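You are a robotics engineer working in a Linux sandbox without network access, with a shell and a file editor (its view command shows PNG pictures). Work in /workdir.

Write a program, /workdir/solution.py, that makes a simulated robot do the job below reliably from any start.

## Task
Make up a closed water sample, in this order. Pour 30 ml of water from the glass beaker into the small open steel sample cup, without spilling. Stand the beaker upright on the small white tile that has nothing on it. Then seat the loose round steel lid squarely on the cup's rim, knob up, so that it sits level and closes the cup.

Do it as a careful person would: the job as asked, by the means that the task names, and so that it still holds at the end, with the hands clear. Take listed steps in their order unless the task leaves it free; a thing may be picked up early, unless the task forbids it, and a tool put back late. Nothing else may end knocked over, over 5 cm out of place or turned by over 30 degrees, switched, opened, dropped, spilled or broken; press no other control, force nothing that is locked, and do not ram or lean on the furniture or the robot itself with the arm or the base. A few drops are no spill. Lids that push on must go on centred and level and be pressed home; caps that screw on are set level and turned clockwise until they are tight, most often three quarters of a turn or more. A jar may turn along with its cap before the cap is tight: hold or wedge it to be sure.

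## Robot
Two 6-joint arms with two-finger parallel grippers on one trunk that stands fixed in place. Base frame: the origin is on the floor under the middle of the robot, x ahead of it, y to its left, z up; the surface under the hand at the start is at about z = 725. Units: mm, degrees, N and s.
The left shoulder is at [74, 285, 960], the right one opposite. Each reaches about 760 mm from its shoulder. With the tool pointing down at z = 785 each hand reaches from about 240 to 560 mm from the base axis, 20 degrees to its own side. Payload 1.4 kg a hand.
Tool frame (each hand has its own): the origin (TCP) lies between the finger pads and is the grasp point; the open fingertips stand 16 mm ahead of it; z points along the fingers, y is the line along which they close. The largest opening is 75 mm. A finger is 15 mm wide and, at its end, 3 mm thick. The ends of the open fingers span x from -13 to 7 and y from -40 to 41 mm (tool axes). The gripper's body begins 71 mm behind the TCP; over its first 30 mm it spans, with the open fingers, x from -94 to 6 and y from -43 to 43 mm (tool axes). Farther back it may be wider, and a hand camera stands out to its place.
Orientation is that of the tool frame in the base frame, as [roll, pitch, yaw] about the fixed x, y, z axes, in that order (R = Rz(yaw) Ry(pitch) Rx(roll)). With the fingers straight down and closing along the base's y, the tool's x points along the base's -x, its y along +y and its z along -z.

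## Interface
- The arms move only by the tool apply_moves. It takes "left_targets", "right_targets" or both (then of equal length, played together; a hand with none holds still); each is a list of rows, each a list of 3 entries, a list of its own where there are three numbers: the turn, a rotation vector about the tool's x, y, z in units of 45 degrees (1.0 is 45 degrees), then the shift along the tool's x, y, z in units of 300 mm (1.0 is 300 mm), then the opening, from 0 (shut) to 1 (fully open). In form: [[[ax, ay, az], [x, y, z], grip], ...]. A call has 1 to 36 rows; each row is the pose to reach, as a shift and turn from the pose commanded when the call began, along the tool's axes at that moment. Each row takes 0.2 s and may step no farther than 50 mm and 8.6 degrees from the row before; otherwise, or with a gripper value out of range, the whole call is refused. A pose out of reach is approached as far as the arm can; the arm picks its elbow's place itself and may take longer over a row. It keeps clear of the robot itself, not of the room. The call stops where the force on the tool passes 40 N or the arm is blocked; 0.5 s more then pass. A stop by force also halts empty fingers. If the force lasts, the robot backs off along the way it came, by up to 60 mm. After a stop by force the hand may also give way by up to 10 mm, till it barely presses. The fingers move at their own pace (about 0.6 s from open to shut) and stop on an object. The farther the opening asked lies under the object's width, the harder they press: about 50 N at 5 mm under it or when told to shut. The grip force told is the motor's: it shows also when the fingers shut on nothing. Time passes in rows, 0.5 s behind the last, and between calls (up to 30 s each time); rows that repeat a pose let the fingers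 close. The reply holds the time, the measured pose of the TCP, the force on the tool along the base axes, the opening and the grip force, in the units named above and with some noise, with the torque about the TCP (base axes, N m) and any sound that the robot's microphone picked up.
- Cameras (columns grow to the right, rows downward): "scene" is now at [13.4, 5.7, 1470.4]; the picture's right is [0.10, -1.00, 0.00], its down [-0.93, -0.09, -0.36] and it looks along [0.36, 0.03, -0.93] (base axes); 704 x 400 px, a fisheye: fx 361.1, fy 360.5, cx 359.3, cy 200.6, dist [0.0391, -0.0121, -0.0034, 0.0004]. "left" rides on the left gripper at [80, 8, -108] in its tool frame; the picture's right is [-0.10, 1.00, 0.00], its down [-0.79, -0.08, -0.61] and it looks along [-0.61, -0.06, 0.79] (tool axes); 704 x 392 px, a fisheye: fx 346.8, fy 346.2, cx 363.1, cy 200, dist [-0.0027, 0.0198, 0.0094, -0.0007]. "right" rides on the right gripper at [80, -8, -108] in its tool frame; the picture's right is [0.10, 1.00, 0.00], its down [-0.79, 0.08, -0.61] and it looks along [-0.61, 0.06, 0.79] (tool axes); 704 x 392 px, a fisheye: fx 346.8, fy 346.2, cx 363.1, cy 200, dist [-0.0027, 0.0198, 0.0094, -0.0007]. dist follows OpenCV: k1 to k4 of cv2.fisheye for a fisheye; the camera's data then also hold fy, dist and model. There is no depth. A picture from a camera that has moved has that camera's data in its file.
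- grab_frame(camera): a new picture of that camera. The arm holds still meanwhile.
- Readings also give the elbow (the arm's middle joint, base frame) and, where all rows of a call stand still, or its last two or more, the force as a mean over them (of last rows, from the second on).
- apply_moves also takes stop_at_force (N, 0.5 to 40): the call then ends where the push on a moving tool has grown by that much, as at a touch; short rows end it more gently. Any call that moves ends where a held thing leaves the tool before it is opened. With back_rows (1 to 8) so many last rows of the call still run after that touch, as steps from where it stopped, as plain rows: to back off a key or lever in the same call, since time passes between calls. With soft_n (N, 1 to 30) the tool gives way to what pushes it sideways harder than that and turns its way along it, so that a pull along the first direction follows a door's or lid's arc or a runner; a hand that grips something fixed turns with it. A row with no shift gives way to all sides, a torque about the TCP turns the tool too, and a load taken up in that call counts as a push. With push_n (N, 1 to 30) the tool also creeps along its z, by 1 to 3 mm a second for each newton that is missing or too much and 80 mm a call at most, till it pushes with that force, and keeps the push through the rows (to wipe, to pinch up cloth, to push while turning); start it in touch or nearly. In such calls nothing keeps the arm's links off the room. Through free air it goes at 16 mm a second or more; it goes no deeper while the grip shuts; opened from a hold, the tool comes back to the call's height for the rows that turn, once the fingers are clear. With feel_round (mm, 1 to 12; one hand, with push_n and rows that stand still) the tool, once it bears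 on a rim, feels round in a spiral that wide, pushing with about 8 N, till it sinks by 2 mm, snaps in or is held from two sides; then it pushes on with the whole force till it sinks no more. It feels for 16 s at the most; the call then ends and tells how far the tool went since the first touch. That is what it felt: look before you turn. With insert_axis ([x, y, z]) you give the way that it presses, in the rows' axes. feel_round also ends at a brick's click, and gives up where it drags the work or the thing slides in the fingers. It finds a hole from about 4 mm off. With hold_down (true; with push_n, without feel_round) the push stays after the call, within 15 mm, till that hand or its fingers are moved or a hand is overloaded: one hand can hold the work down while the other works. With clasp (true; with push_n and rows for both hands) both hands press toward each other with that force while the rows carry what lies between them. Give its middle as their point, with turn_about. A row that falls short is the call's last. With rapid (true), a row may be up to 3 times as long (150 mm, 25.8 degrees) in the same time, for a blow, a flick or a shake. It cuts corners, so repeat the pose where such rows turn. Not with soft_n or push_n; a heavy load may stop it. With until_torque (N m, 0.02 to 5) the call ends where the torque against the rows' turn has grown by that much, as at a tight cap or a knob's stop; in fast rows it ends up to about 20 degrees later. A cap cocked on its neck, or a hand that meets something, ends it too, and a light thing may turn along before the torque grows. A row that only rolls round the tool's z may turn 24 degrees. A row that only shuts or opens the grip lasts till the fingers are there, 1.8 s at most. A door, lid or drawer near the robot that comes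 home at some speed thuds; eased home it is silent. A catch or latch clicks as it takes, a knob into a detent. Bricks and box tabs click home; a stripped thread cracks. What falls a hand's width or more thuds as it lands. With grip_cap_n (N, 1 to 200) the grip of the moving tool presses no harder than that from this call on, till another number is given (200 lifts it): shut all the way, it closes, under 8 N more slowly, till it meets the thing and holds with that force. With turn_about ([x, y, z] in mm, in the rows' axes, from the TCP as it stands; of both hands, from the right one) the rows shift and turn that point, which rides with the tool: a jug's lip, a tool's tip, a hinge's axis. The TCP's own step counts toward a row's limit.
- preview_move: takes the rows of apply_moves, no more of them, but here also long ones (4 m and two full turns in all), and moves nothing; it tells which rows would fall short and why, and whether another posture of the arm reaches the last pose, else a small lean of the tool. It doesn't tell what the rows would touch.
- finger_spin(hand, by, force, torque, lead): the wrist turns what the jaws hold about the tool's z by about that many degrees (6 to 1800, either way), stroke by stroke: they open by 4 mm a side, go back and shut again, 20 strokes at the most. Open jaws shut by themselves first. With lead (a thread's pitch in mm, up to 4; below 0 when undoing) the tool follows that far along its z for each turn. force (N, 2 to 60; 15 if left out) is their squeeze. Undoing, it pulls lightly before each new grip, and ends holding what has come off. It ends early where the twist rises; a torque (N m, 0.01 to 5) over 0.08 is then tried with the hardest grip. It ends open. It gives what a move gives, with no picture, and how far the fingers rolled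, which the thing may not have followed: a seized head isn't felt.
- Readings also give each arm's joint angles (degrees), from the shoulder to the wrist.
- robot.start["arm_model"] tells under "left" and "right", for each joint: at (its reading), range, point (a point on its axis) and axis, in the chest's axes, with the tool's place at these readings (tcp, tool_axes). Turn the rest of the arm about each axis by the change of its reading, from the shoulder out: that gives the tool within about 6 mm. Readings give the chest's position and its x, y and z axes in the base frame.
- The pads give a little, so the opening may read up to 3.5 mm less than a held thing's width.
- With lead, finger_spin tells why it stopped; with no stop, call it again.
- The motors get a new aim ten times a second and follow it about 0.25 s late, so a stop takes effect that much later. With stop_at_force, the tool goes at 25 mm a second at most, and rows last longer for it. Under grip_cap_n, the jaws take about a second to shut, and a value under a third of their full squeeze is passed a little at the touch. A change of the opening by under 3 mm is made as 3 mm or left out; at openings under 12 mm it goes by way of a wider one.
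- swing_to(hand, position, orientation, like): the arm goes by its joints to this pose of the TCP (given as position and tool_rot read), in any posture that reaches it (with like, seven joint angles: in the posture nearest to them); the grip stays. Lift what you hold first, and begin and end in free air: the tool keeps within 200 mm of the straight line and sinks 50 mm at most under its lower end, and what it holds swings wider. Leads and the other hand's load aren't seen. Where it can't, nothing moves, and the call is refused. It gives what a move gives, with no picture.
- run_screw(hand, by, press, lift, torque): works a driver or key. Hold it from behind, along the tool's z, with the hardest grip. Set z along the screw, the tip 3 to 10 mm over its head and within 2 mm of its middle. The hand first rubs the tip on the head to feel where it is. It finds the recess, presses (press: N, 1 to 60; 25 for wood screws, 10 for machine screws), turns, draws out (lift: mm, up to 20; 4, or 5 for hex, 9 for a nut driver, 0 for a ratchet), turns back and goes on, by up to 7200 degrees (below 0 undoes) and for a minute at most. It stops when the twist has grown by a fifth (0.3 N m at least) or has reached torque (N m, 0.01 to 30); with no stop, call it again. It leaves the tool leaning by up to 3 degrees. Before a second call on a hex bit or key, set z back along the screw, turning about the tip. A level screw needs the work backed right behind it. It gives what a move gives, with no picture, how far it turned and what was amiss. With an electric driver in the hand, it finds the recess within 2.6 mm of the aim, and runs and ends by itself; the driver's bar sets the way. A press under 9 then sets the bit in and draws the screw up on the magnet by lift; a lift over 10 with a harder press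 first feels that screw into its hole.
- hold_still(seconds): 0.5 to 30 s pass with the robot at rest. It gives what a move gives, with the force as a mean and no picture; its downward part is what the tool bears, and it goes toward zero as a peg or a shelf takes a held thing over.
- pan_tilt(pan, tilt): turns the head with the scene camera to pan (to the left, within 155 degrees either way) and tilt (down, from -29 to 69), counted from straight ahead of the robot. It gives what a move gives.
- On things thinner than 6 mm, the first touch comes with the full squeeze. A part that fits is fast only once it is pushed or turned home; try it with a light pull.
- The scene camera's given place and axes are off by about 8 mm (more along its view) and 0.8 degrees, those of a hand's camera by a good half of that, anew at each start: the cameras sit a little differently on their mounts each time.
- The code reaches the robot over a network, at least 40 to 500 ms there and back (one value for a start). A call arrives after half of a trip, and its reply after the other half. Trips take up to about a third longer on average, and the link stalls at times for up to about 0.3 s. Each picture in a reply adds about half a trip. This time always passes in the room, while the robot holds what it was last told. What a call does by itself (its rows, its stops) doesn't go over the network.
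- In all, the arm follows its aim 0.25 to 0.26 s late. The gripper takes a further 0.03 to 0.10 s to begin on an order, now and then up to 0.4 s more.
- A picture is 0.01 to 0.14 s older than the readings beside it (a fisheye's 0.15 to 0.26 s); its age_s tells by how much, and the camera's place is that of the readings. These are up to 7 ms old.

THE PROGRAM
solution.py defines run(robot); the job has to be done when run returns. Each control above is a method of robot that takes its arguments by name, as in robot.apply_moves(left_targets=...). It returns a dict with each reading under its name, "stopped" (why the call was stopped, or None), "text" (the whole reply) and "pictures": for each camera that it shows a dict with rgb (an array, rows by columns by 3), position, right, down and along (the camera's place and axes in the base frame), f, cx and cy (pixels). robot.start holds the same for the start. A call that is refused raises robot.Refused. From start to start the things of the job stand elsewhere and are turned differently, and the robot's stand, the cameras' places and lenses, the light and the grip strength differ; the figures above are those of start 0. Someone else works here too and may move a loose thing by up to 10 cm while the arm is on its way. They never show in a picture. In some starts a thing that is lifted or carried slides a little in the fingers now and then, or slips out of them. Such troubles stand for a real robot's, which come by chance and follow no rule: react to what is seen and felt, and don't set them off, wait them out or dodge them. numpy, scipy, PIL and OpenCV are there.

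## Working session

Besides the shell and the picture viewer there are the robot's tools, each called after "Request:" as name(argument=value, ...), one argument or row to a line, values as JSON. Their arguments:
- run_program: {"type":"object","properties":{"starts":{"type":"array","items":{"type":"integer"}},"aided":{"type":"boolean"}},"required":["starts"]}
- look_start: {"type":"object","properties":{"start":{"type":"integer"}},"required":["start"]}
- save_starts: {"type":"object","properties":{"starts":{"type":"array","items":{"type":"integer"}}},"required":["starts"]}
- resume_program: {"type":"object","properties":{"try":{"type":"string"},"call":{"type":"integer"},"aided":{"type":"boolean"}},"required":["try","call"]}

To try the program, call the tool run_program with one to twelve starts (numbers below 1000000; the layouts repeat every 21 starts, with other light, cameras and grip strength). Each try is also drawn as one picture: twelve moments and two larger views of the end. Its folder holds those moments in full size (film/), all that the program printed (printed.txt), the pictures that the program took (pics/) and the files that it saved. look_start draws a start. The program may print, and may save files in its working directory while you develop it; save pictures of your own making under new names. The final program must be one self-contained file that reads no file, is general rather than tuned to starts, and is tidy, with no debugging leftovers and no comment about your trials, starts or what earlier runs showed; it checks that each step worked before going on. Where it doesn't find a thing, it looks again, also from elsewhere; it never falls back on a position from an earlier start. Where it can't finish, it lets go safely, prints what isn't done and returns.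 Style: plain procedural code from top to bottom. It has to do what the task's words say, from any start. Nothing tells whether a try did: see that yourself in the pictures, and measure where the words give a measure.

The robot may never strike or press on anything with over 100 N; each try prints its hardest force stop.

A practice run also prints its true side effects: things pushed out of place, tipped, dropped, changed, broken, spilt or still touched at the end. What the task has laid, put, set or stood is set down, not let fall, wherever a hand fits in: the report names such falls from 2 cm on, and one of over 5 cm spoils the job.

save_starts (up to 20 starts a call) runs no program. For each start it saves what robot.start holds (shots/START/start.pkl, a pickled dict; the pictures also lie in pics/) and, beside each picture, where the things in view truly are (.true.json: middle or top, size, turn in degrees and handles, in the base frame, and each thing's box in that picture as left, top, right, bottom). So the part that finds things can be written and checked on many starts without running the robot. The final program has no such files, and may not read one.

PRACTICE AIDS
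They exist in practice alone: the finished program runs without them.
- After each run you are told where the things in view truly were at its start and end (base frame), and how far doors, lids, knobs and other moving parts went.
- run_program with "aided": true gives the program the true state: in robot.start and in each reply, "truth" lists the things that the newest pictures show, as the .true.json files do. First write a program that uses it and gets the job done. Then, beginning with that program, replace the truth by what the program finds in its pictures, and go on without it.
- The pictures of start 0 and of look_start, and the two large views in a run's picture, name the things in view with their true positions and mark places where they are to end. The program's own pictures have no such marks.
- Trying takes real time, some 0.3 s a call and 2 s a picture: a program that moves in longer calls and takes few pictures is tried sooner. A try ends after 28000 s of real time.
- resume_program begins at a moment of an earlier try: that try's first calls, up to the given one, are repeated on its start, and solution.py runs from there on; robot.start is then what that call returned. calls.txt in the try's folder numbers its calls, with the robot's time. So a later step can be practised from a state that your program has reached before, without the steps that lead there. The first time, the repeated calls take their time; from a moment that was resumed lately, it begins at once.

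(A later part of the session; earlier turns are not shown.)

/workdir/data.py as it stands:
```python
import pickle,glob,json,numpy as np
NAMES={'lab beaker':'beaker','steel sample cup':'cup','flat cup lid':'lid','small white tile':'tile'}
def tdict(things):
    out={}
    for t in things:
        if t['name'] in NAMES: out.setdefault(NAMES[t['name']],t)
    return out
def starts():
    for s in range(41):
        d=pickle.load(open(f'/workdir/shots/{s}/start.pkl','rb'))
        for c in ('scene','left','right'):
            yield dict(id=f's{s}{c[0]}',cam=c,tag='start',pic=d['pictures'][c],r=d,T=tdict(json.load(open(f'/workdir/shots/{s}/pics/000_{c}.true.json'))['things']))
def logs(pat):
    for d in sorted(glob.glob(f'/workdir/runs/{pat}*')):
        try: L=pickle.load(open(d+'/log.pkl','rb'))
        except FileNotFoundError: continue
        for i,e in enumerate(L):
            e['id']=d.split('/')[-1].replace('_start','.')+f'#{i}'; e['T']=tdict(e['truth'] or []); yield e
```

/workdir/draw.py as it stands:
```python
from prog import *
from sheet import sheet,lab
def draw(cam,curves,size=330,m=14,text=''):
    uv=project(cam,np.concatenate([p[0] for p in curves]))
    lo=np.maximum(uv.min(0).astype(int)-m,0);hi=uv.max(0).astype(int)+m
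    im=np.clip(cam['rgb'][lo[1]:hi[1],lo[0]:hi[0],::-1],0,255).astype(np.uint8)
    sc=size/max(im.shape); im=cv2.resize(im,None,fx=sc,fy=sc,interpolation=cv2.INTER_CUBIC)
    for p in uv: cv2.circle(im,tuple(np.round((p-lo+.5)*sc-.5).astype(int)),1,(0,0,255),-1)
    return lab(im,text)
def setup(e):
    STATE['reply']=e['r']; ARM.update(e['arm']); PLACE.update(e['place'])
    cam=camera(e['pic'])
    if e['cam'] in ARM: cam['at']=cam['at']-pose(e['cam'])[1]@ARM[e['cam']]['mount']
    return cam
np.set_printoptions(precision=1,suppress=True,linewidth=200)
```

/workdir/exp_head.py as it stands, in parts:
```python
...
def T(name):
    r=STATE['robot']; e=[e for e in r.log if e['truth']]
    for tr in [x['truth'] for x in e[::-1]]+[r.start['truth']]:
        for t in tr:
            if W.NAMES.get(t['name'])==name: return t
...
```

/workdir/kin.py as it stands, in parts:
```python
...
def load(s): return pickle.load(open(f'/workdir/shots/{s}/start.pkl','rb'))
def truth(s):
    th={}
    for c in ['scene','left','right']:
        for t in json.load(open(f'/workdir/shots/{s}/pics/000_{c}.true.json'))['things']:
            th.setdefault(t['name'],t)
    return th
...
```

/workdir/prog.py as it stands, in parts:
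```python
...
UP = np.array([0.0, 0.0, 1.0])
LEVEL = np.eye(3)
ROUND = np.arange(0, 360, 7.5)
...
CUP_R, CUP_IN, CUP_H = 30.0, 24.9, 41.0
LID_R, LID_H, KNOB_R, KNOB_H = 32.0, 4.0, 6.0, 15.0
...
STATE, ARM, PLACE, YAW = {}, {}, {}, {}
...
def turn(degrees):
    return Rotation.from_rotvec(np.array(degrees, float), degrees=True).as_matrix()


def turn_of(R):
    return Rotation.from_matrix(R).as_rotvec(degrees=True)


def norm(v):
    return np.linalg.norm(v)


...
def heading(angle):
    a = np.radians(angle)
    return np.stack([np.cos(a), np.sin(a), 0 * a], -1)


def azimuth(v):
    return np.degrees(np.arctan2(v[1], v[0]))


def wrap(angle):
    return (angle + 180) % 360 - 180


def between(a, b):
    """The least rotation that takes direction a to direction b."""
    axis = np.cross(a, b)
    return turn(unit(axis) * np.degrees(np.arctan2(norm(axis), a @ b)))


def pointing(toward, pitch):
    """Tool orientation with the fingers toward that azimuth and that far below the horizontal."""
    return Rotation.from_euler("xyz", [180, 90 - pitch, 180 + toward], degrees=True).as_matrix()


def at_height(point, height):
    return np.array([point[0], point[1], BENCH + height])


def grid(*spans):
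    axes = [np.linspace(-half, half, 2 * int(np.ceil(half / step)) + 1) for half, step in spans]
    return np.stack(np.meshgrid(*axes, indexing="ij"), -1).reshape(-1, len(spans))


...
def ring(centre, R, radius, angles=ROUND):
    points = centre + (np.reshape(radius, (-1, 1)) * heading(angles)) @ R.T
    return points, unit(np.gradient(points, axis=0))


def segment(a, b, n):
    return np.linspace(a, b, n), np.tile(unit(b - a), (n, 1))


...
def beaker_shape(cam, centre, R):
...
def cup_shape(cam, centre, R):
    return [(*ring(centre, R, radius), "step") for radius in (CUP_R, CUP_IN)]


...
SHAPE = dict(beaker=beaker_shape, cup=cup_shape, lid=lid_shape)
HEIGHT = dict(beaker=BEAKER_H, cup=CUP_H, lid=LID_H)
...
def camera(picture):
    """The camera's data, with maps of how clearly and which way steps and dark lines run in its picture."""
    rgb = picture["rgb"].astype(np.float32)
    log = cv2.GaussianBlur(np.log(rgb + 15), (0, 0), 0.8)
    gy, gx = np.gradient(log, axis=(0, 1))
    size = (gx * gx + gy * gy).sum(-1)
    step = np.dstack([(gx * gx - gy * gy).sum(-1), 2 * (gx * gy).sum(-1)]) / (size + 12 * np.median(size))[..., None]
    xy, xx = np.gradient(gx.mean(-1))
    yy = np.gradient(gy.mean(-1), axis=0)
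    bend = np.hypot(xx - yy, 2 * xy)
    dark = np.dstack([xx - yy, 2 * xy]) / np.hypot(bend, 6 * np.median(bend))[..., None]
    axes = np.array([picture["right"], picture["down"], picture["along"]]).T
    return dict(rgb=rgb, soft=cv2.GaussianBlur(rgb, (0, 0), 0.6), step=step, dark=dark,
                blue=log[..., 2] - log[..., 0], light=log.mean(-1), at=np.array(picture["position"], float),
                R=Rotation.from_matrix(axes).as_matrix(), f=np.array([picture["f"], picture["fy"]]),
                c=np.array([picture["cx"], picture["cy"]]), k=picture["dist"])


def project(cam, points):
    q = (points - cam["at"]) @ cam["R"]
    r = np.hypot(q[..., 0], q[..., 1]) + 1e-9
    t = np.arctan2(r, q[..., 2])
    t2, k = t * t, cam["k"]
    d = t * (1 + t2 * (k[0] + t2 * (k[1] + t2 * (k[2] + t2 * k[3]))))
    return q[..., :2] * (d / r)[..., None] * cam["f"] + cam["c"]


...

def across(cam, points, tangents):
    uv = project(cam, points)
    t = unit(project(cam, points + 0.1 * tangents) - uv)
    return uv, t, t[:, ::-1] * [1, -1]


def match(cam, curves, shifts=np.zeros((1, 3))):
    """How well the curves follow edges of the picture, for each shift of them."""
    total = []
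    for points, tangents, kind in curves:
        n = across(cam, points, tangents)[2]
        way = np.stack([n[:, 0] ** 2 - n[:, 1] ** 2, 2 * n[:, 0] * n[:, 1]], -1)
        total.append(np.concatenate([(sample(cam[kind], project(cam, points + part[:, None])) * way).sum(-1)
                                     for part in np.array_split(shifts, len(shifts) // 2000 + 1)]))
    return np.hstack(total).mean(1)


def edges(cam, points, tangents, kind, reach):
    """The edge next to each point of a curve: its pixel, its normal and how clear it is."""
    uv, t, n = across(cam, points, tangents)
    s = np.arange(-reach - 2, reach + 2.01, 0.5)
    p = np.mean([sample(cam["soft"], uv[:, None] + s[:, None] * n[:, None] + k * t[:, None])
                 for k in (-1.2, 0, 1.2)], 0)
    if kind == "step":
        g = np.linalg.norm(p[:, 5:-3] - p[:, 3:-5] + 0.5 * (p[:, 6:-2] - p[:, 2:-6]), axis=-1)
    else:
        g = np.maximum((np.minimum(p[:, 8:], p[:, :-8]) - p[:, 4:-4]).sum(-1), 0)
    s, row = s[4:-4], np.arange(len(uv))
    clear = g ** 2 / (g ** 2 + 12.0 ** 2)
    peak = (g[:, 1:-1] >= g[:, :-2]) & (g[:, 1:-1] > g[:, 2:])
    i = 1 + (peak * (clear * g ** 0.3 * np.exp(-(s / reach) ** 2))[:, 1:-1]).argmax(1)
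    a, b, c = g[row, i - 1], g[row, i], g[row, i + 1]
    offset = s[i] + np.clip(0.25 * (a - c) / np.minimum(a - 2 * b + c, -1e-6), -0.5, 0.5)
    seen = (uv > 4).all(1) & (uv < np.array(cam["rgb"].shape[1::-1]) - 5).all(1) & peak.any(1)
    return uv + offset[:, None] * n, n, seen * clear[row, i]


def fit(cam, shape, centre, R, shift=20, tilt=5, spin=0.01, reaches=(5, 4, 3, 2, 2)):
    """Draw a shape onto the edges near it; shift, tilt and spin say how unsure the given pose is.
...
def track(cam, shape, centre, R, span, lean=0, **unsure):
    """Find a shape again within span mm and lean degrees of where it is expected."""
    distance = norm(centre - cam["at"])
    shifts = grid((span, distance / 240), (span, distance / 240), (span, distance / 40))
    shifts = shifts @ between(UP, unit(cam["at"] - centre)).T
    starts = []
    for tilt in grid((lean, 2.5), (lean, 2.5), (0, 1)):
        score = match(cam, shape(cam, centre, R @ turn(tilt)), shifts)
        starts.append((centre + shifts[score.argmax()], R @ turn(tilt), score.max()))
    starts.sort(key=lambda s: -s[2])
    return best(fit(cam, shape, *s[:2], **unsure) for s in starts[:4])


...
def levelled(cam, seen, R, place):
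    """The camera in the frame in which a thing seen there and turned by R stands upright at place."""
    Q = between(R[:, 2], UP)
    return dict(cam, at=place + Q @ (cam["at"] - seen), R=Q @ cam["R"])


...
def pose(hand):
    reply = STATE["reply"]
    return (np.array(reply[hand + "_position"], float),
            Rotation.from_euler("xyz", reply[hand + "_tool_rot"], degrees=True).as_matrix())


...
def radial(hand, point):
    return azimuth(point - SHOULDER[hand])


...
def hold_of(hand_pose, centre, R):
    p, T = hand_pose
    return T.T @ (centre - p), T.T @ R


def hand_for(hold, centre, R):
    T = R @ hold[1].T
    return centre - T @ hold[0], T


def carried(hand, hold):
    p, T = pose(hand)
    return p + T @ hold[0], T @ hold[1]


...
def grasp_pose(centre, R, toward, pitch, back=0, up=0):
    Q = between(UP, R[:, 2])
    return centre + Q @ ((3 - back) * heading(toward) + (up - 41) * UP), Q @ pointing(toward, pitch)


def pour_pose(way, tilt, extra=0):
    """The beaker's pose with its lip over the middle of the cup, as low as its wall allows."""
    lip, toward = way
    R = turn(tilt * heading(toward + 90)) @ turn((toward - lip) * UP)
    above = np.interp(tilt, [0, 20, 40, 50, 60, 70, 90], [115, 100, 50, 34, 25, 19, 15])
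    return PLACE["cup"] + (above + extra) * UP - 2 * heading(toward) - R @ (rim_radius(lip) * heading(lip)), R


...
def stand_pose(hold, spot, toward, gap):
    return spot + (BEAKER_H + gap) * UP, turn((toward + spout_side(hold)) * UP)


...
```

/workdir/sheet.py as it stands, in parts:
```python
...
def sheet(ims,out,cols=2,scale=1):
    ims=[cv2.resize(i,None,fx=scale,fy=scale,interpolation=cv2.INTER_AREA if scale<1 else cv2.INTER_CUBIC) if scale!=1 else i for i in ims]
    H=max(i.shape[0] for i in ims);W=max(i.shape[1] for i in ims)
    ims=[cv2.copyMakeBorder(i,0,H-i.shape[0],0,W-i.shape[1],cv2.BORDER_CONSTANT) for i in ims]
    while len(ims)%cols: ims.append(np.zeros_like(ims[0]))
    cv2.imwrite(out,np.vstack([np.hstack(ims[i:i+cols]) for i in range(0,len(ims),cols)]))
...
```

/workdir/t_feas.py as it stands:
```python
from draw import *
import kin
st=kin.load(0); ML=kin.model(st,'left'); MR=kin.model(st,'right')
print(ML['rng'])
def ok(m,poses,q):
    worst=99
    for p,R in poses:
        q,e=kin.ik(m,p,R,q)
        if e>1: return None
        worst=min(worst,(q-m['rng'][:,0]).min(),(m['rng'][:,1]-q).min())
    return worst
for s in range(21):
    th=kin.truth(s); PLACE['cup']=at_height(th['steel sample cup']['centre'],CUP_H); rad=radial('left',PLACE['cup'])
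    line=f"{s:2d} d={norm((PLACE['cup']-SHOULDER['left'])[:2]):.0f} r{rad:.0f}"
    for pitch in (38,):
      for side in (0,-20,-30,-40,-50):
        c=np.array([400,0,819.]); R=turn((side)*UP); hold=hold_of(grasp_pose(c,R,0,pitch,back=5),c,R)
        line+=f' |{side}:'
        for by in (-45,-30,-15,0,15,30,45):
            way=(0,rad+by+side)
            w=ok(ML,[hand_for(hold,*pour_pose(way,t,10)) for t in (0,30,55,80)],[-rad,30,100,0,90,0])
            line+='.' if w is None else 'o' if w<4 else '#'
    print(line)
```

View /workdir/view/s.png

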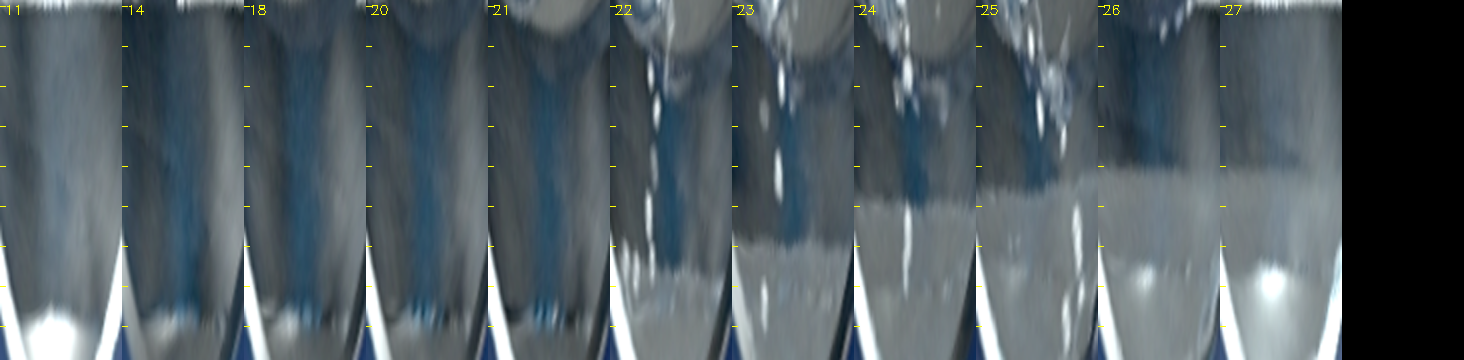

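```bash
cd /workdir; cat > t_feas2.py <<'E'
from t_feas_base import *
for s in range(21):
    th=kin.truth(s); P={k:np.array(th[n]['centre']) for k,n in (('b','lab beaker'),('c','steel sample cup'),('l','flat cup lid'),('t','small white tile'))}
    d=lambda h,k:'%3.0f'%norm((P[k]-SHOULDER[h])[:2])
    print('%2d'%s,'b',P['b'][:2],d('left','b'),d('right','b'),'c',P['c'][:2],d('left','c'),d('right','c'),'t',P['t'][:2],d('left','t'),d('right','t'),'l',P['l'][:2],d('right','l'))
for pitch in (32,35,40,45,50,56,60,65,72):
    out=[]
    for z in (770,830):
        r=[r for r in range(150,760,10) if ok(ML,[(np.array([60+r*.8,300-r*.6,z]),pointing(-37,pitch))],[37,30,100,0,90,0]) is not None]; out.append((r[0],r[-1]))
    print(pitch,out)
E
sed -n '1,3p;5,11p' t_feas.py > t_feas_base.py; python3 t_feas2.py
```

```text
 0 b [336.  38.] 381 436 c [ 375. -151.] 550 348 t [549. -67.] 611 542 l [ 308. -347.] 252
 1 b [494. 205.] 444 666 c [439.  44.] 457 512 t [685.   3.] 692 695 l [ 431. -223.] 379
 2 b [364.  92.] 368 496 c [ 416. -163.] 584 381 t [ 580. -168.] 700 536 l [ 315. -360.] 262
 3 b [397.  41.] 425 479 c [332. -82.] 469 349 t [ 530. -112.] 625 506 l [ 451. -265.] 393
 4 b [374. 124.] 360 528 c [327. -49.] 439 366 t [540. -40.] 588 546 l [ 283. -153.] 267
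 5 b [280. 260.] 224 602 c [330.  -5.] 407 400 t [556. -19.] 590 570 l [ 447. -208.] 398
 6 b [427. 213.] 377 631 c [416.  17.] 455 477 t [ 554. -133.] 657 521 l [ 338. -290.] 278
 7 b [395. 176.] 357 582 c [353. -41.] 450 391 t [673.  45.] 664 703 l [ 435. -291.] 375
 8 b [518.  42.] 526 572 c [ 398. -140.] 555 374 t [ 592. -178.] 715 546 l [ 450. -380.] 398
 9 b [369.   9.] 424 437 c [ 484. -182.] 642 440 t [ 613. -140.] 707 576 l [ 470. -282.] 410
10 b [504.  83.] 494 586 c [356. -82.] 483 368 t [522. -88.] 603 508 l [ 490. -288.] 430
11 b [321. 247.] 266 606 c [370.  67.] 388 480 t [548.  22.] 562 585 l [ 413. -234.] 359
12 b [650. 163.] 606 750 c [387.   9.] 438 450 t [672. -80.] 720 650 l [ 420. -239.] 365
13 b [424. 155.] 392 583 c [378. -39.] 465 411 t [522. -60.] 586 521 l [ 390. -255.] 333
14 b [433. 158.] 399 591 c [298. -60.] 432 338 t [596. -53.] 642 590 l [ 421. -241.] 366
15 b [343. 171.] 311 549 c [241. -90.] 430 277 t [463. -61.] 541 469 l [ 206. -237.] 159
16 b [532. 177.] 488 671 c [292. 107.] 302 468 t [563.  10.] 581 591 l [ 431. -153.] 399
17 b [438. 251.] 381 668 c [352.  78.] 367 478 t [638. -41.] 671 633 l [ 528. -245.] 471
18 b [407. -16.] 469 448 c [ 412. -167.] 585 376 t [ 570. -122.] 662 540 l [ 368. -296.] 308
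19 b [382. 118.] 370 528 c [330. -94.] 478 340 t [ 583. -133.] 679 549 l [ 487. -313.] 427
20 b [392. 169.] 357 575 c [351.  65.] 374 467 t [573. -59.] 626 567 l [ 342. -251.] 286
32 [(290, 710), (280, 710)]
35 [(280, 700), (270, 700)]
40 [(270, 690), (240, 690)]
45 [(250, 670), (210, 670)]
50 [(230, 650), (160, 650)]
56 [(200, 630), (150, 620)]
60 [(180, 610), (150, 610)]
65 [(160, 590), (150, 580)]
72 [(150, 560), (150, 550)]
```

```bash
cd /workdir; cat > t3.py <<'E'
from draw import *
from data import *
import time
L=list(logs('014')); e=L[12]; cam=setup(e)
c=e['loc']['cup']; sh=grid((25,1),(25,1),(25,5)); cur=cup_shape(cam,c,LEVEL)
t=time.time(); a=match(cam,cur,sh); print(len(sh),time.time()-t)
def pixels(cam,x,y,z):
    r=np.sqrt(x*x+y*y)+1e-6
    t=np.arctan2(r,z); t2,k=t*t,cam['k']
    d=t*(1+t2*(k[0]+t2*(k[1]+t2*(k[2]+t2*k[3]))))/r
    return x*d*cam['f'][0]+cam['c'][0], y*d*cam['f'][1]+cam['c'][1]
def match2(cam,curves,shifts):
    total=0;cnt=0
    moved=np.float32(shifts@cam['R']).T
    for points,tangents,kind in curves:
        n=across(cam,points,tangents)[2]
        way=np.float32([n[:,0]**2-n[:,1]**2,2*n[:,0]*n[:,1]]).T.ravel()
        q=np.float32((points-cam['at'])@cam['R']).T
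        total=total+np.concatenate([cv2.remap(cam[kind],*pixels(cam,*(q[:,None]+part[...,None])),cv2.INTER_LINEAR).reshape(-1,len(way))@way for part in np.array_split(moved,len(shifts)//500+1,axis=1)])
        cnt+=len(points)
    return total/cnt
cam['f']=[float(x) for x in cam['f']];cam['c']=[float(x) for x in cam['c']]; cam['k']=[float(x) for x in cam['k']]
t=time.time(); b=match2(cam,cur,sh); print(time.time()-t,np.abs(a-b).max(),np.__version__)
t=time.time(); camera(e['pic']); print('camera',time.time()-t)
t=time.time(); fit(cam,cup_shape,c,LEVEL); print('fit',time.time()-t)
t=time.time(); fit(cam,beaker_shape,c,LEVEL); print('fit',time.time()-t)
E
python3 t3.py
```

```text
28611 0.23177146911621094
0.05430150032043457 0.0004644681445545584 2.3.5
camera 0.04117608070373535
fit 0.009762048721313477
fit 0.012864351272583008
```

```bash
cd /workdir; cat > t_clear.py <<'E'
from t_feas_base import *
from data import *
E0=[e for e in logs('014')][11]; C0=setup(E0); p0,R0=pose('right'); CR=R0.T@C0['R']
def spheres(m,p,R,q,w):
    S=[((0,s*w,12),8) for s in(1,-1)]+[((-15,s*(w+3),-12),15) for s in(1,-1)]+[((x,s*(w+8),-45),20) for s in(1,-1) for x in(-40,-5)]
    S+=[((x,y,-88),22) for x in(-75,-45,-12) for y in(-40,0,40)]+[((80,0,-115),25),((45,0,-125),15)]
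    out=[(p+R@np.array(c,float),r) for c,r in S]
    q,e=kin.ik(m,p,R,q); P=kin.fk(m,q)[2]
    b=p+R@[-45,0,-110]
    out+=[(b+(P[4]-b)*t,40) for t in(0.3,.6,1)]+[(P[4]+(P[2]-P[4])*t,48) for t in np.linspace(0,1,8)]
    return out,e
def dist(A,B): return min(norm(a-b)-r-s for a,r in A for b,s in B)
def beak(c,R): return [(c-h*R[:,2],38) for h in(8,35,60,85)]
def wpose(point,side,d,by,pitch):
    R=pointing(side+180-by,pitch); return point+d*(0.74*heading(side)+0.67*UP)-R@LENS['right'],R
def pp(way,t,extra):
    c,R=pour_pose(way,t); return c+extra*.75*(UP-heading(way[1])),R
if __name__=='__main__':
  for s in (0,1,2,3,5,9,11,12,15,16,17,20):
    th=kin.truth(s); PLACE['cup']=at_height(th['steel sample cup']['centre'],CUP_H); rad=radial('left',PLACE['cup'])
    pitch=56 if s==5 else 35
    for side,by in [(sd,b) for sd in(-35,-45,-55,-63) for b in(-20,-32,-8,-44)]:
        c=np.array([400,0,819.]); R=turn((side)*UP); hold=hold_of(grasp_pose(c,R,0,pitch,back=5),c,R); way=(0,rad+by+side)
        w=ok(ML,[hand_for(hold,*pp(way,t,10)) for t in (0,30,55,80)],[-rad,30,100,0,90,0])
        if w is not None: break
    line=f'{s:2d} side {side} by {by} s={way[1]:.0f}'
    for d,off,wby,wp in((220,50,45,65),(220,50,55,62),(220,50,60,58)):
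        p,R=wpose(PLACE['cup'],way[1]+off,d,wby,wp); A,e=spheres(MR,p,R,[0,30,100,0,90,0],2)
        ds=[]
        for t,x in((0,30),(40,30),(60,0),(78,0)):
            c,B=pp(way,t,x); ds.append(dist(A,spheres(ML,*hand_for(hold,c,B),[-rad,30,100,0,90,0],36)[0]+beak(c,B)))
        cam=dict(C0,at=p+R@LENS['right'],R=R@CR)
        line+=f' | e{e:3.0f} '+' '.join('%3.0f'%x for x in ds)
        if s==0: print(project(cam,PLACE['cup']),project(cam,pp(way,40,30)[0]),project(cam,pp(way,70,0)[0]))
    print(line)
E
python3 t_clear.py
```

```text
[550.1  82.2] [532.6 271.3] [560.5 174.1]
[595.9  48.1] [592.3 245. ] [614.6 142.8]
[623.3  17.3] [623.2 219.9] [644.7 115. ]
 0 side -35 by -20 s=-110 | e  0  34   7  19  33 | e  0  54  33  35  49 | e  0  67  44  45  60
 1 side -35 by -20 s=-89 | e 47  34   7 -17 -22 | e 51  54  33  -7 -14 | e 47  67  44   2  -6
 2 side -35 by -44 s=-131 | e  0  34   7  19  33 | e  0  54  33  35  49 | e  0  67  44  45  60
 3 side -35 by -20 s=-110 | e  0  34   7  19  33 | e  0  54  33  35  49 | e  0  67  44  45  60
 5 side -35 by -20 s=-103 | e  0   4 -10  24  34 | e  0  16  10  38  49 | e  0  27  18  48  60
 9 side -45 by -44 s=-138 | e  0  34  15  26  42 | e  0  54  41  42  56 | e  0  67  53  52  66
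11 side -35 by -20 s=-92 | e  3  34   7  16  10 | e  7  54  33  18  11 | e  0  67  44  30  22
12 side -35 by -20 s=-97 | e  0  34   7  19  33 | e  0  54  33  35  45 | e  0  67  44  45  55
15 side -35 by -20 s=-120 | e  0  34   7  19  33 | e  0  54  33  35  49 | e  0  67  44  45  60
16 side -35 by -20 s=-95 | e  0  34   7  19  33 | e  0  54  33  35  49 | e  0  67  44  45  60
17 side -35 by -20 s=-92 | e  0  34   7  19  22 | e  0  54  33  35  29 | e  0  67  44  45  44
20 side -35 by -20 s=-94 | e  0  34   7  19  33 | e  0  54  33  35  43 | e  0  67  44  45  55
```

```bash
cd /workdir; cat > t_clear2.py <<'E'
from t_clear import *
def line_(A,B,n=7):
    return [(A[0]+(B[0]-A[0])*t,A[1]@turn(turn_of(A[1].T@B[1])*t)) for t in np.linspace(0,1,n)]
for s in range(21):
    th=kin.truth(s); PLACE['cup']=at_height(th['steel sample cup']['centre'],CUP_H); rad=radial('left',PLACE['cup'])
    PLACE['tile']=at_height(th['small white tile']['centre'],TILE_H); bk=at_height(th['lab beaker']['centre'],BEAKER_H)
    pitch=56 if s==5 else 35
    for side,tw in [(sd,b) for sd in(-35,-45,-55,-63) for b in(-118,-128,-108,-138)]:
        c=np.array([400,0,819.]); R=turn((side)*UP); hold=hold_of(grasp_pose(c,R,0,pitch,back=5),c,R); way=(0,tw)
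        w=ok(ML,[hand_for(hold,*pp(way,t,10)) for t in (0,30,55,80)],[-rad,30,100,0,90,0])
        if w is not None: break
    line=f'{s:2d} side {side} s={way[1]:.0f} m{w:.0f}'
    Ls=lambda c,B:spheres(ML,*hand_for(hold,c,B),[-rad,30,100,0,90,0],36)[0]+beak(c,B)
    Rs=lambda P:spheres(MR,*P,[0,30,100,0,90,0],2)
    W=wpose(PLACE['cup'],way[1]+50,220,55,67); A,e=Rs(W)
    lift=(bk+75*UP,turn((radial('left',bk)-10+side)*UP))
    line+=f' | e{e:3.0f} in %3.0f %3.0f |'%(min(dist(Rs(P)[0],Ls(*lift)) for P in line_((np.array(PARK['right']),pointing(0,90)),W)),min(dist(A,Ls(*P)) for P in line_(lift,pp(way,0,30))))
    line+=' '.join('%3.0f'%dist(A,Ls(*pp(way,t,x))) for t,x in((0,30),(20,30),(40,30),(60,0),(78,0)))
    if s==0: cam=dict(C0,at=W[0]+W[1]@LENS['right'],R=W[1]@CR); print(project(cam,PLACE['cup']),project(cam,pp(way,40,30)[0]),project(cam,pp(way,70,0)[0]))
    spot=PLACE['tile']; tw=radial('left',spot); spot=spot-(20 if norm((spot-SHOULDER['left'])[:2])<670 else 45)*heading(tw)
    for off in (190,205):
        W2=wpose(spot+30*UP,radial('right',spot)+off,320,55,67); A2,e2=Rs(W2); top=pp(way,0,30)
        line+=f' | e{e2:3.0f} go %3.0f %3.0f end %3.0f'%(min(dist(Rs(P)[0],Ls(*top)) for P in line_(W,W2)),min(dist(A2,Ls(*P)) for P in line_(top,stand_pose(hold,spot,tw,50))),dist(A2,Ls(*stand_pose(hold,spot,tw,0))))
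    print(line)
E
python3 t_clear2.py
```

```text
[589.6  73.2] [591.5 269.5] [610.8 166.5]
 0 side -35 s=-118 m32 | e  0 in 185  47 | 47  37  31  32  46 | e  0 go  47  75 end 109 | e  0 go  47  95 end 119
 1 side -35 s=-118 m38 | e  8 in 112  47 | 47  37  31  32  43 | e  0 go  47  77 end 103 | e 22 go  47  87 end 112
 2 side -35 s=-128 m42 | e  0 in 259  47 | 47  37  31  32  46 | e  0 go  47  81 end 107 | e  0 go  47  92 end 116
 3 side -35 s=-118 m48 | e  0 in  85  47 | 47  37  31  32  46 | e  0 go  47  84 end 110 | e  0 go  47  95 end 119
 4 side -35 s=-118 m46 | e  0 in 133  47 | 47  37  31  32  46 | e  0 go  47  84 end 110 | e  0 go  47  96 end 120
 5 side -35 s=-118 m33 | e  0 in 228  18 | 18  11   7  33  45 | e  0 go  18  71 end  87 | e  0 go  18  75 end  94
 6 side -35 s=-118 m41 | e  0 in 165  47 | 47  37  31  32  46 | e  0 go  47  82 end 108 | e  0 go  47  93 end 117
 7 side -35 s=-118 m48 | e  0 in 172  47 | 47  37  31  32  46 | e 11 go  47  72 end 102 | e 42 go  47  86 end 111
 8 side -35 s=-118 m35 | e  0 in 122  47 | 47  37  31  32  46 | e  0 go  47  80 end 106 | e  0 go  47  91 end 115
 9 side -45 s=-138 m19 | e  0 in 251  48 | 48  44  40  40  50 | e  0 go  48  76 end 106 | e  0 go  48  87 end 115
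10 side -35 s=-118 m49 | e  0 in 102  47 | 47  37  31  32  46 | e  0 go  47  85 end 111 | e  0 go  47  97 end 120
11 side -35 s=-118 m38 | e  0 in 184  47 | 47  37  31  32  46 | e  0 go  47  84 end 109 | e  0 go  47  95 end 119
12 side -35 s=-118 m42 | e  0 in 125  40 | 47  37  31  32  46 | e  0 go  47  78 end 104 | e  0 go  47  87 end 112
13 side -35 s=-118 m47 | e  0 in 151  47 | 47  37  31  32  46 | e  0 go  47  86 end 111 | e  0 go  47  97 end 121
14 side -35 s=-118 m41 | e  0 in 150  47 | 47  37  31  32  46 | e  0 go  47  80 end 107 | e  0 go  47  91 end 116
15 side -35 s=-118 m35 | e  0 in 198  47 | 47  37  31  32  46 | e  0 go  47  91 end 116 | e  0 go  47 103 end 126
16 side -35 s=-118 m26 | e  0 in  43  16 | 47  37  31  32  46 | e  0 go  47  83 end 109 | e  0 go  47  94 end 118
17 side -35 s=-118 m38 | e  0 in 106  47 | 47  37  31  32  46 | e  0 go  47  79 end 106 | e  0 go  47  90 end 115
18 side -35 s=-128 m40 | e  0 in 150  47 | 47  37  31  32  46 | e  0 go  47  79 end 107 | e  0 go  47  92 end 116
19 side -35 s=-118 m48 | e  0 in 167  47 | 47  37  31  32  46 | e  0 go  47  82 end 108 | e  0 go  47  92 end 117
20 side -35 s=-118 m39 | e  0 in  78  47 | 47  37  31  32  46 | e  0 go  47  82 end 108 | e  0 go  47  93 end 117
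```

```bash
cd /workdir; python3 - <<'E'
s=open('prog.py').read()
a=s.index('def project'); b=s.index('def across')
s=s[:a]+'''def pixel(cam, x, y, z):
    """Column and row of points given along the fisheye camera's own axes."""
    r = np.sqrt(x * x + y * y) + 1e-6
    t = np.arctan2(r, z)
    t2, k = t * t, cam["dist"]
    d = t * (1 + t2 * (k[0] + t2 * (k[1] + t2 * (k[2] + t2 * k[3])))) / r
    return x * d * cam["f"] + cam["cx"], y * d * cam["fy"] + cam["cy"]


def project(cam, points):
    return np.stack(pixel(cam, *np.moveaxis((points - cam["at"]) @ cam["R"], -1, 0)), -1)


def sample(image, uv):
    return cv2.remap(image, uv.astype(np.float32), None, cv2.INTER_LINEAR)


'''+s[b:]
a=s.index('    return dict(rgb=rgb, soft='); b=s.index('def pixel')
s=s[:a]+'''    return dict(soft=cv2.GaussianBlur(rgb, (0, 0), 0.6), step=step, dark=dark, light=log.mean(-1),
                blue=log[..., 2] - log[..., 0], free=np.pad(np.ones_like(size[4:-4, 4:-4]), 4),
                rgb=rgb,  #DEV
                at=np.array(picture["position"], float), R=Rotation.from_matrix(axes).as_matrix(),
                dist=[float(k) for k in picture["dist"]], **{k: float(picture[k]) for k in ("f", "fy", "cx", "cy")})


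def masked(cam, outline):
    """The camera with the part of its picture that a thing with this outline hides left out."""
    hidden = cv2.fillPoly(np.zeros_like(cam["free"]), [np.int32(np.round(project(cam, outline)))], 1)
    free = cam["free"] * (1 - cv2.dilate(hidden, np.ones((5, 5))))
    return dict(cam, free=free, step=cam["step"] * free[..., None])


'''+s[b:]
a=s.index('def match'); b=s.index('def edges')
s=s[:a]+'''def match(cam, curves, shifts=np.zeros((1, 3))):
    """How well the curves follow edges of the picture, for each shift of them."""
    parts = np.array_split(np.float32(shifts @ cam["R"]).T[..., None], len(shifts) // 500 + 1, axis=1)
    total = 0
    for points, tangents, kind in curves:
        n = across(cam, points, tangents)[2]
        way = np.float32([n[:, 0] ** 2 - n[:, 1] ** 2, 2 * n[:, 0] * n[:, 1]]).T.ravel()
        q = np.float32((points - cam["at"]) @ cam["R"]).T[:, None]
        total += np.concatenate([cv2.remap(cam[kind], *pixel(cam, *(q + part)), cv2.INTER_LINEAR)
                                 .reshape(-1, len(way)) @ way for part in parts])
    return total / sum(len(curve[0]) for curve in curves)


'''+s[b:]
s=s.replace('''    seen = (uv > 4).all(1) & (uv < np.array(cam["rgb"].shape[1::-1]) - 5).all(1) & peak.any(1)
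    return uv + offset[:, None] * n, n, seen * clear[row, i]''','''    found = uv + offset[:, None] * n
    return found, n, clear[row, i] * peak.any(1) * sample(cam["free"], found[None])[0]''')
s=s.replace("for tilt in grid((lean, 2.5), (lean, 2.5), (0, 1)):","for tilt in grid((lean, 5), (lean, 5), (0, 1)):")
open('prog.py','w').write(s)
E
cat > t4.py <<'E'
from draw import *
from data import *
import time
L=list(logs('014'))
hold=L[11]['loc']['hold']; error=(np.zeros(3),LEVEL); ims=[]
for i in range(12,26):
    e=L[i]; cam=setup(e); l=e['loc']; t0=time.time()
    cup,_,q=track(cam,cup_shape,l['cup'],l['upright'],3,tilt=0.01)
    cam=levelled(cam,cup,l['upright'],PLACE['cup'])
    read,turned=carried('left',hold)
    c,R,q1=track(cam,rim_shape,read-error[0],error[1].T@turned,*((36,4) if i==12 else (5,0)),tilt=3 if i==12 else 1)
    c2,R2,q2=fit(cam,beaker_shape,c,R,tilt=3 if i<14 else 1)
    error=read-c2,between(R2[:,2],turned[:,2])
    t=e['T']; tr=np.array(t['beaker']['centre'])-t['cup']['centre']-[0,0,20]
    f=lambda c,R:'%.1f az %.0f '%(np.degrees(np.arccos(R[2,2])),azimuth(R[:,2]))+str(c-46.5*R[:,2]-PLACE['cup']-tr)
    print(i,t['beaker']['tilt'],'rim',f(c,R),'%.2f'%q1,'full',f(c2,R2),'%.2f'%q2,'%.1fs'%(time.time()-t0))
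    if i in(12,14,20,24): ims.append(draw(cam,beaker_shape(cam,c2,R2),380))
sheet(ims,'view/s.png',4)
E
python3 t4.py
```

```text
12 37 rim 37.2 az -136 [-6.2 14.6 -6.7] 0.43 full 37.0 az -138 [-5.3 11.7 -6.3] 0.60 2.0s
13 44 rim 44.7 az -132 [-4.7 14.5 -7. ] 0.60 full 44.0 az -132 [-4.8 12.9 -6.9] 0.61 0.0s
14 49 rim 49.2 az -133 [-5.5 14.2 -6.7] 0.57 full 49.1 az -133 [-5.4 13.1 -6.5] 0.48 0.0s
15 51 rim 51.0 az -133 [-5.3 14.1 -6.9] 0.60 full 50.8 az -134 [-5.  12.4 -6.3] 0.46 0.0s
16 54 rim 53.0 az -133 [-5.1 14.4 -7. ] 0.58 full 52.5 az -133 [-5.3 14.1 -7.2] 0.49 0.0s
17 56 rim 54.9 az -133 [-4.7 13.8 -6.9] 0.51 full 54.6 az -133 [-4.6 13.2 -6.8] 0.47 0.0s
18 58 rim 57.0 az -132 [-4.8 13.  -6.8] 0.51 full 57.5 az -133 [-4.2 11.4 -5.5] 0.47 0.0s
19 61 rim 59.4 az -132 [-5.6 13.  -7.2] 0.52 full 60.0 az -133 [-5.1 11.5 -6.1] 0.45 0.0s
20 63 rim 61.7 az -133 [-5.9 13.8 -7.5] 0.52 full 61.6 az -133 [-5.8 13.5 -7.4] 0.48 0.0s
21 66 rim 63.6 az -132 [-5.7 14.8 -8.4] 0.47 full 63.9 az -132 [-5.3 13.9 -7.5] 0.46 0.0s
22 69 rim 67.2 az -133 [-5.2  9.8 -5.6] 0.41 full 68.5 az -132 [-5.3 11.  -5.5] 0.48 0.0s
23 71 rim 70.5 az -132 [-4.5 11.6 -6.6] 0.40 full 70.7 az -132 [-4.5 11.7 -6.5] 0.43 0.0s
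24 72 rim 71.9 az -132 [-5.1 10.3 -5.7] 0.37 full 72.2 az -132 [-5.3 11.3 -6. ] 0.40 0.0s
25 74 rim 74.2 az -132 [-4.3  8.8 -5.3] 0.26 full 73.6 az -132 [-4.9 11.5 -6.5] 0.37 0.0s
```

View /workdir/view/s.png

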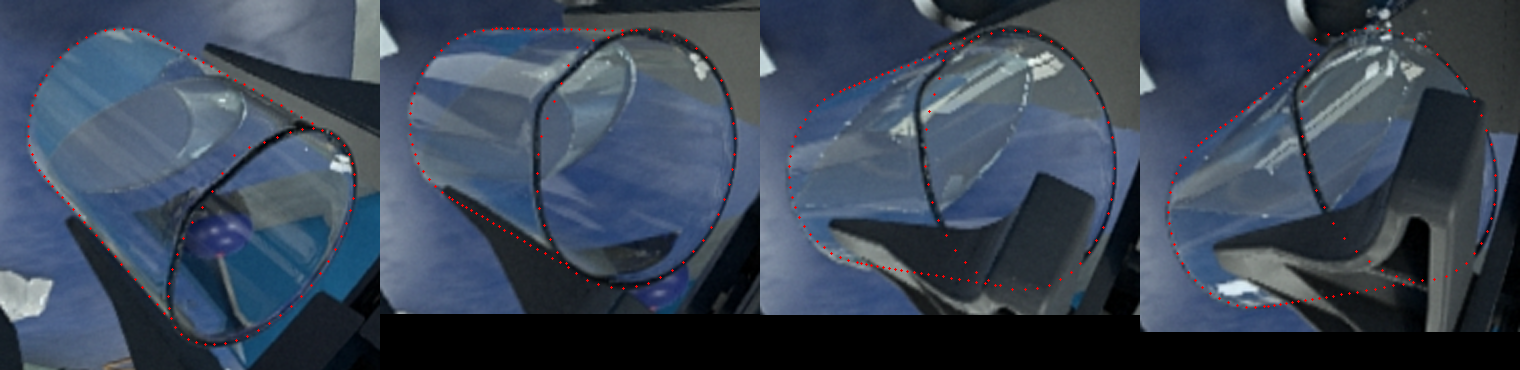

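```bash
cd /workdir; cat > t_rad.py <<'E'
from draw import *
from data import *
import itertools,pickle
from multiprocessing import Pool
def outer(cam,c,R): return [(*ring(c,R,CUP_R),'step')]
def inner(cam,c,R): return [(*ring(c,R,CUP_IN),'step')]
def lidring(cam,c,R): return [(*ring(c,R,LID_R),'step')]
def job(e):
    cam=camera(e['pic']); out={}
    for k in ('cup','lid','beaker','tile'):
        if k not in e['T']: continue
        t=e['T'][k]
        if t['tilt']>0 or t['foot_top_z'][0]>726: continue
        R=turn((t['yaw']-(180 if k=='beaker' else 0))*UP)
        c=at_height(t['centre'],dict(HEIGHT,tile=6,lid=3.5)[k])
        if k=='beaker': c=c-1.75*R[:,0]
        u=project(cam,c)
        if not(30<u[0]<674 and 30<u[1]<360) or norm(c-cam['at'])>430: continue
        sh=dict(SHAPE,tile=tile_shape,beaker=rim_shape)[k]
        f=track(cam,sh,c,R,32,4 if k!='tile' else 0,**({'spin':3} if k=='tile' else {}))
        if f[2]<dict(cup=.65,lid=.65,beaker=.45,tile=.6)[k]: continue
        loc=lambda f:(cam['R'].T@(f[0]-cam['at']),cam['R'].T@f[1][:,2],c,f[2])
        out[k]=loc(f)
        if k=='cup':
            out['outer']=loc(fit(cam,outer,f[0],f[1],reaches=(2,2,2))); out['inner']=loc(fit(cam,inner,f[0],f[1],reaches=(2,2,2)))
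        if k=='lid': out['lidring']=loc(fit(cam,lidring,f[0],f[1],reaches=(2,2,2)))
    return e['id'],out,cam['R'].T@UP
if __name__=='__main__':
    E=[e for e in itertools.chain(starts(),logs('009'),logs('014'),logs('016')) if e['cam']!='scene']
    print(len(E)); R=[r for r in Pool(2).map(job,E) if len([k for k in r[1] if k in('cup','lid','beaker','tile')])>=2]
    pickle.dump(R,open('view/rad.pkl','wb')); print(len(R))
E
time python3 t_rad.py; cat > t_rad2.py <<'E'
from draw import *
import pickle,collections
from scipy.optimize import least_squares
R=pickle.load(open('view/rad.pkl','rb'))
K=['cup','lid','beaker','tile']
print(collections.Counter(tuple(k for k in K if k in o) for _,o,_ in R))
def res(x):
    s=dict(zip(K,x)); out=[]
    for id,o,up in R:
        ks=[k for k in K if k in o]
        A=np.array([o[k][0]*s[k] for k in ks]); B=np.array([o[k][2] for k in ks])
        A=A-A.mean(0); B=B-B.mean(0)
        N=np.array([o[k][1]*60 for k in ks]); 
        Q=Rotation.align_vectors(np.vstack([B,np.tile(UP*60,(len(ks),1))]),np.vstack([A,N]))[0].as_matrix()
        out+= list((A@Q.T-B).ravel())+list((N@Q.T-60*UP)[:,:2].ravel())
    return np.array(out)
f=least_squares(res,np.ones(4),loss='soft_l1',f_scale=1.0)
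print(dict(zip(K,np.round(f.x,4).tolist())),np.median(np.abs(res(f.x))),np.median(np.abs(res(np.ones(4)))))
print(np.sqrt(np.diag(np.linalg.inv(f.jac.T@f.jac)))*1000)
for a,b in (('outer','cup'),('inner','cup'),('lidring','lid')):
    r=[norm(o[a][0])/norm(o[b][0]) for _,o,_ in R if a in o]; print(a,'%.4f %.4f'%(np.median(r),np.std(r)),len(r))
E
python3 t_rad2.py; python3 -c "
from kin import *
print(truth(3)['lab beaker'],truth(3)['small white tile'])"
```

```text
264
61
Counter({('cup', 'beaker'): 19, ('cup', 'lid'): 17, ('cup', 'tile'): 9, ('cup', 'beaker', 'tile'): 3, ('lid', 'tile'): 3, ('lid', 'beaker'): 3, ('cup', 'lid', 'beaker', 'tile'): 2, ('cup', 'lid', 'tile'): 2, ('beaker', 'tile'): 2, ('cup', 'lid', 'beaker'): 1})
{'cup': 1.0387, 'lid': 1.0186, 'beaker': 0.9754, 'tile': 1.0028} 0.31833680327114955 1.2344521631529801
[1.2 1.5 1.7 1.4]
outer 0.9995 0.0034 53
inner 1.0000 0.0047 53
lidring 1.0007 0.0035 28
{'name': 'lab beaker', 'centre': [397.0, 41.0, 772.0], 'size': [75.0, 71.0, 95.0], 'yaw': 139.0, 'tilt': 0, 'foot_top_z': [725.0, 820.0], 'box': [172, 307, 223, 357]} {'name': 'small white tile', 'centre': [530.0, -112.0, 728.0], 'size': [210.0, 136.0, 6.0], 'yaw': 175.0, 'tilt': 0, 'foot_top_z': [725.0, 731.0], 'box': [188, 219, 273, 311]}
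real	2m26.015s
user	4m23.322s
sys	0m1.797s
```

```bash
cd /workdir; sed -i 's/^CUP_R, CUP_IN, CUP_H = .*/CUP_R, CUP_IN, CUP_H = 31.15, 25.85, 41.0/; s/^LID_R, LID_H, KNOB_R, KNOB_H = .*/LID_R, LID_H, KNOB_R, KNOB_H = 32.55, 3.5, 6.0, 15.5/' prog.py
cat > t5.py <<'E'
from draw import *
from data import *
import itertools
def mk(rr,wr,br,bh,sp=3.5,sw=18):
    def shape(cam, centre, R):
        eye = (cam["at"] - centre) @ R
        half = np.degrees(np.arccos(min(wr / norm(eye[:2]), 0.9)))
        front = azimuth(eye) + np.linspace(-half, half, 24)
        sides = ring(centre, R, wr, front)[0][[0, -1]]
        return [(*ring(centre,R,rr+sp*np.maximum(0,1-np.abs(wrap(ROUND))/sw)),'dark'), (*ring(centre - bh * R[:, 2], R, br, front), "step"),
            *[(*segment(p - 8 * R[:, 2], p - 88 * R[:, 2], 20), "step") for p in sides]]
    return shape
L=list(logs('014'))
hold=L[11]['loc']['hold']; error=(np.zeros(3),LEVEL); D=[]
for i in range(12,26):
    e=L[i]; cam=setup(e); l=e['loc']
    cup,up,q=track(cam,cup_shape,l['cup'],l['upright'],10 if i else 3,tilt=0.01)
    cam=levelled(cam,cup,l['upright'],PLACE['cup'])
    read,turned=carried('left',hold)
    c,R,q1=track(cam,rim_shape,read-error[0],error[1].T@turned,*((36,4) if i==12 else (5,0)),tilt=3 if i==12 else 1)
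    c,R,q2=fit(cam,beaker_shape,c,R,tilt=3 if i<14 else 1)
    error=read-c,between(R[:,2],turned[:,2])
    t=e['T']; tr=np.array(t['beaker']['centre'])-t['cup']['centre']-[0,0,20.5]
    D.append(('R',cam,c,R,PLACE['cup']+tr))
for i in (6,7,8,9,10,28):
    e=L[i]; cam=setup(e)
    c,R=(e['loc']['centre'],e['loc']['R']) if i<10 else carried('left',e['loc']['hold'])
    c,R,q=track(cam,beaker_shape,c,R,12,4); D.append(('L',cam,c,R,None))
out=[]
for wr,br,bh in itertools.product((34,34.5,35,35.5),(0,-.7,-1.5),(91,92,93,94,95)):
    sh=mk(34.15,wr,wr+br,bh); F=[fit(cam,sh,c,R,reaches=(5,4,3,2,2,2)) for _,cam,c,R,_ in D]
    off=np.mean([f[0]-46.7*f[1][:,2]+1.9*f[1][:,0]-d[4] for f,d in zip(F,D) if d[0]=='R'],0)
    out.append((np.mean([f[2] for f,d in zip(F,D) if d[0]=='R']),np.mean([f[2] for f,d in zip(F,D) if d[0]=='L']),wr,br,bh,off))
for o in sorted(out,key=lambda o:-o[0]-o[1])[:12]: print('%.3f %.3f'%o[:2],*o[2:])
E
python3 t5.py
```

```text
0.490 0.462 35 0 95 [-3.7  3.9 -0.7]
0.486 0.460 34.5 0 93 [-3.5  2.8 -0.3]
0.480 0.463 35 0 92 [-3.5  3.6 -0.5]
0.488 0.452 35 0 94 [-3.6  3.7 -0.6]
0.484 0.451 34.5 0 94 [-3.6  3.1 -0.5]
0.480 0.454 34 0 92 [-3.2  1.7  0. ]
0.484 0.449 35 0 93 [-3.5  3.5 -0.5]
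0.474 0.457 35.5 0 94 [-3.8  4.9 -0.9]
0.476 0.450 35.5 0 95 [-3.9  5.1 -1.1]
0.478 0.445 34.5 -0.7 93 [-3.2  2.2  0. ]
0.483 0.439 34.5 0 92 [-3.3  2.5 -0.2]
0.480 0.442 34.5 -0.7 94 [-3.3  2.5 -0.2]
```

```bash
cd /workdir; cat > t_rad3.py <<'E'
from draw import *
from data import *
import pickle,collections,itertools
from scipy.optimize import least_squares
R=pickle.load(open('view/rad.pkl','rb'))
Y={e['id']:{k:t['yaw'] for k,t in e['T'].items()} for e in itertools.chain(starts(),logs('009'),logs('014'),logs('016'))}
K=['cup','lid','beaker','tile']
def res(x):
    s=dict(zip(K,x)); out=[]
    off=dict(cup=[x[4],x[5],0],lid=[0,0,x[6]],beaker=x[7:10],tile=[0,0,x[10]])
    for id,o,up in R:
        ks=[k for k in K if k in o]
        A=np.array([o[k][0]*s[k] for k in ks]); B=np.array([o[k][2]+turn((Y[id][k]-180*(k=='beaker'))*UP)@off[k] for k in ks])
        A=A-A.mean(0); B=B-B.mean(0)
        N=np.array([o[k][1]*60 for k in ks]); 
        Q=Rotation.align_vectors(np.vstack([B,np.tile(UP*60,(len(ks),1))]),np.vstack([A,N]))[0].as_matrix()
        out+= list((A@Q.T-B).ravel())+list((N@Q.T-60*UP)[:,:2].ravel())
    return np.array(out)
f=least_squares(res,np.r_[np.ones(4),np.zeros(7)],loss='soft_l1',f_scale=1.0)
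np.set_printoptions(precision=3)
print(f.x,np.median(np.abs(res(f.x))))
print(np.sqrt(np.diag(np.linalg.inv(f.jac.T@f.jac)))*.5)
E
python3 t_rad3.py
cat >> t5.py <<'E'
ims=[]
sh=mk(34.15,34.5,34.5,93)
for d in (D[1],D[2],D[8],D[14],D[15],D[18]):
    f=fit(d[1],sh,d[2],d[3],reaches=(5,4,3,2,2,2)); ims.append(draw(d[1],sh(d[1],*f[:2]),500))
sheet(ims,'view/s.png',3)
E
sed -i 's/for wr,br,bh in itertools.product.*/for wr,br,bh in []:/' t5.py; python3 t5.py
```

```text
[ 1.041  1.019  0.974  1.003 -0.574  0.298  0.321 -0.563 -0.308  1.69   0.809] 0.3410103452095151
[0.001 0.001 0.001 0.001 0.154 0.182 0.547 0.186 0.274 0.393 0.507]
```

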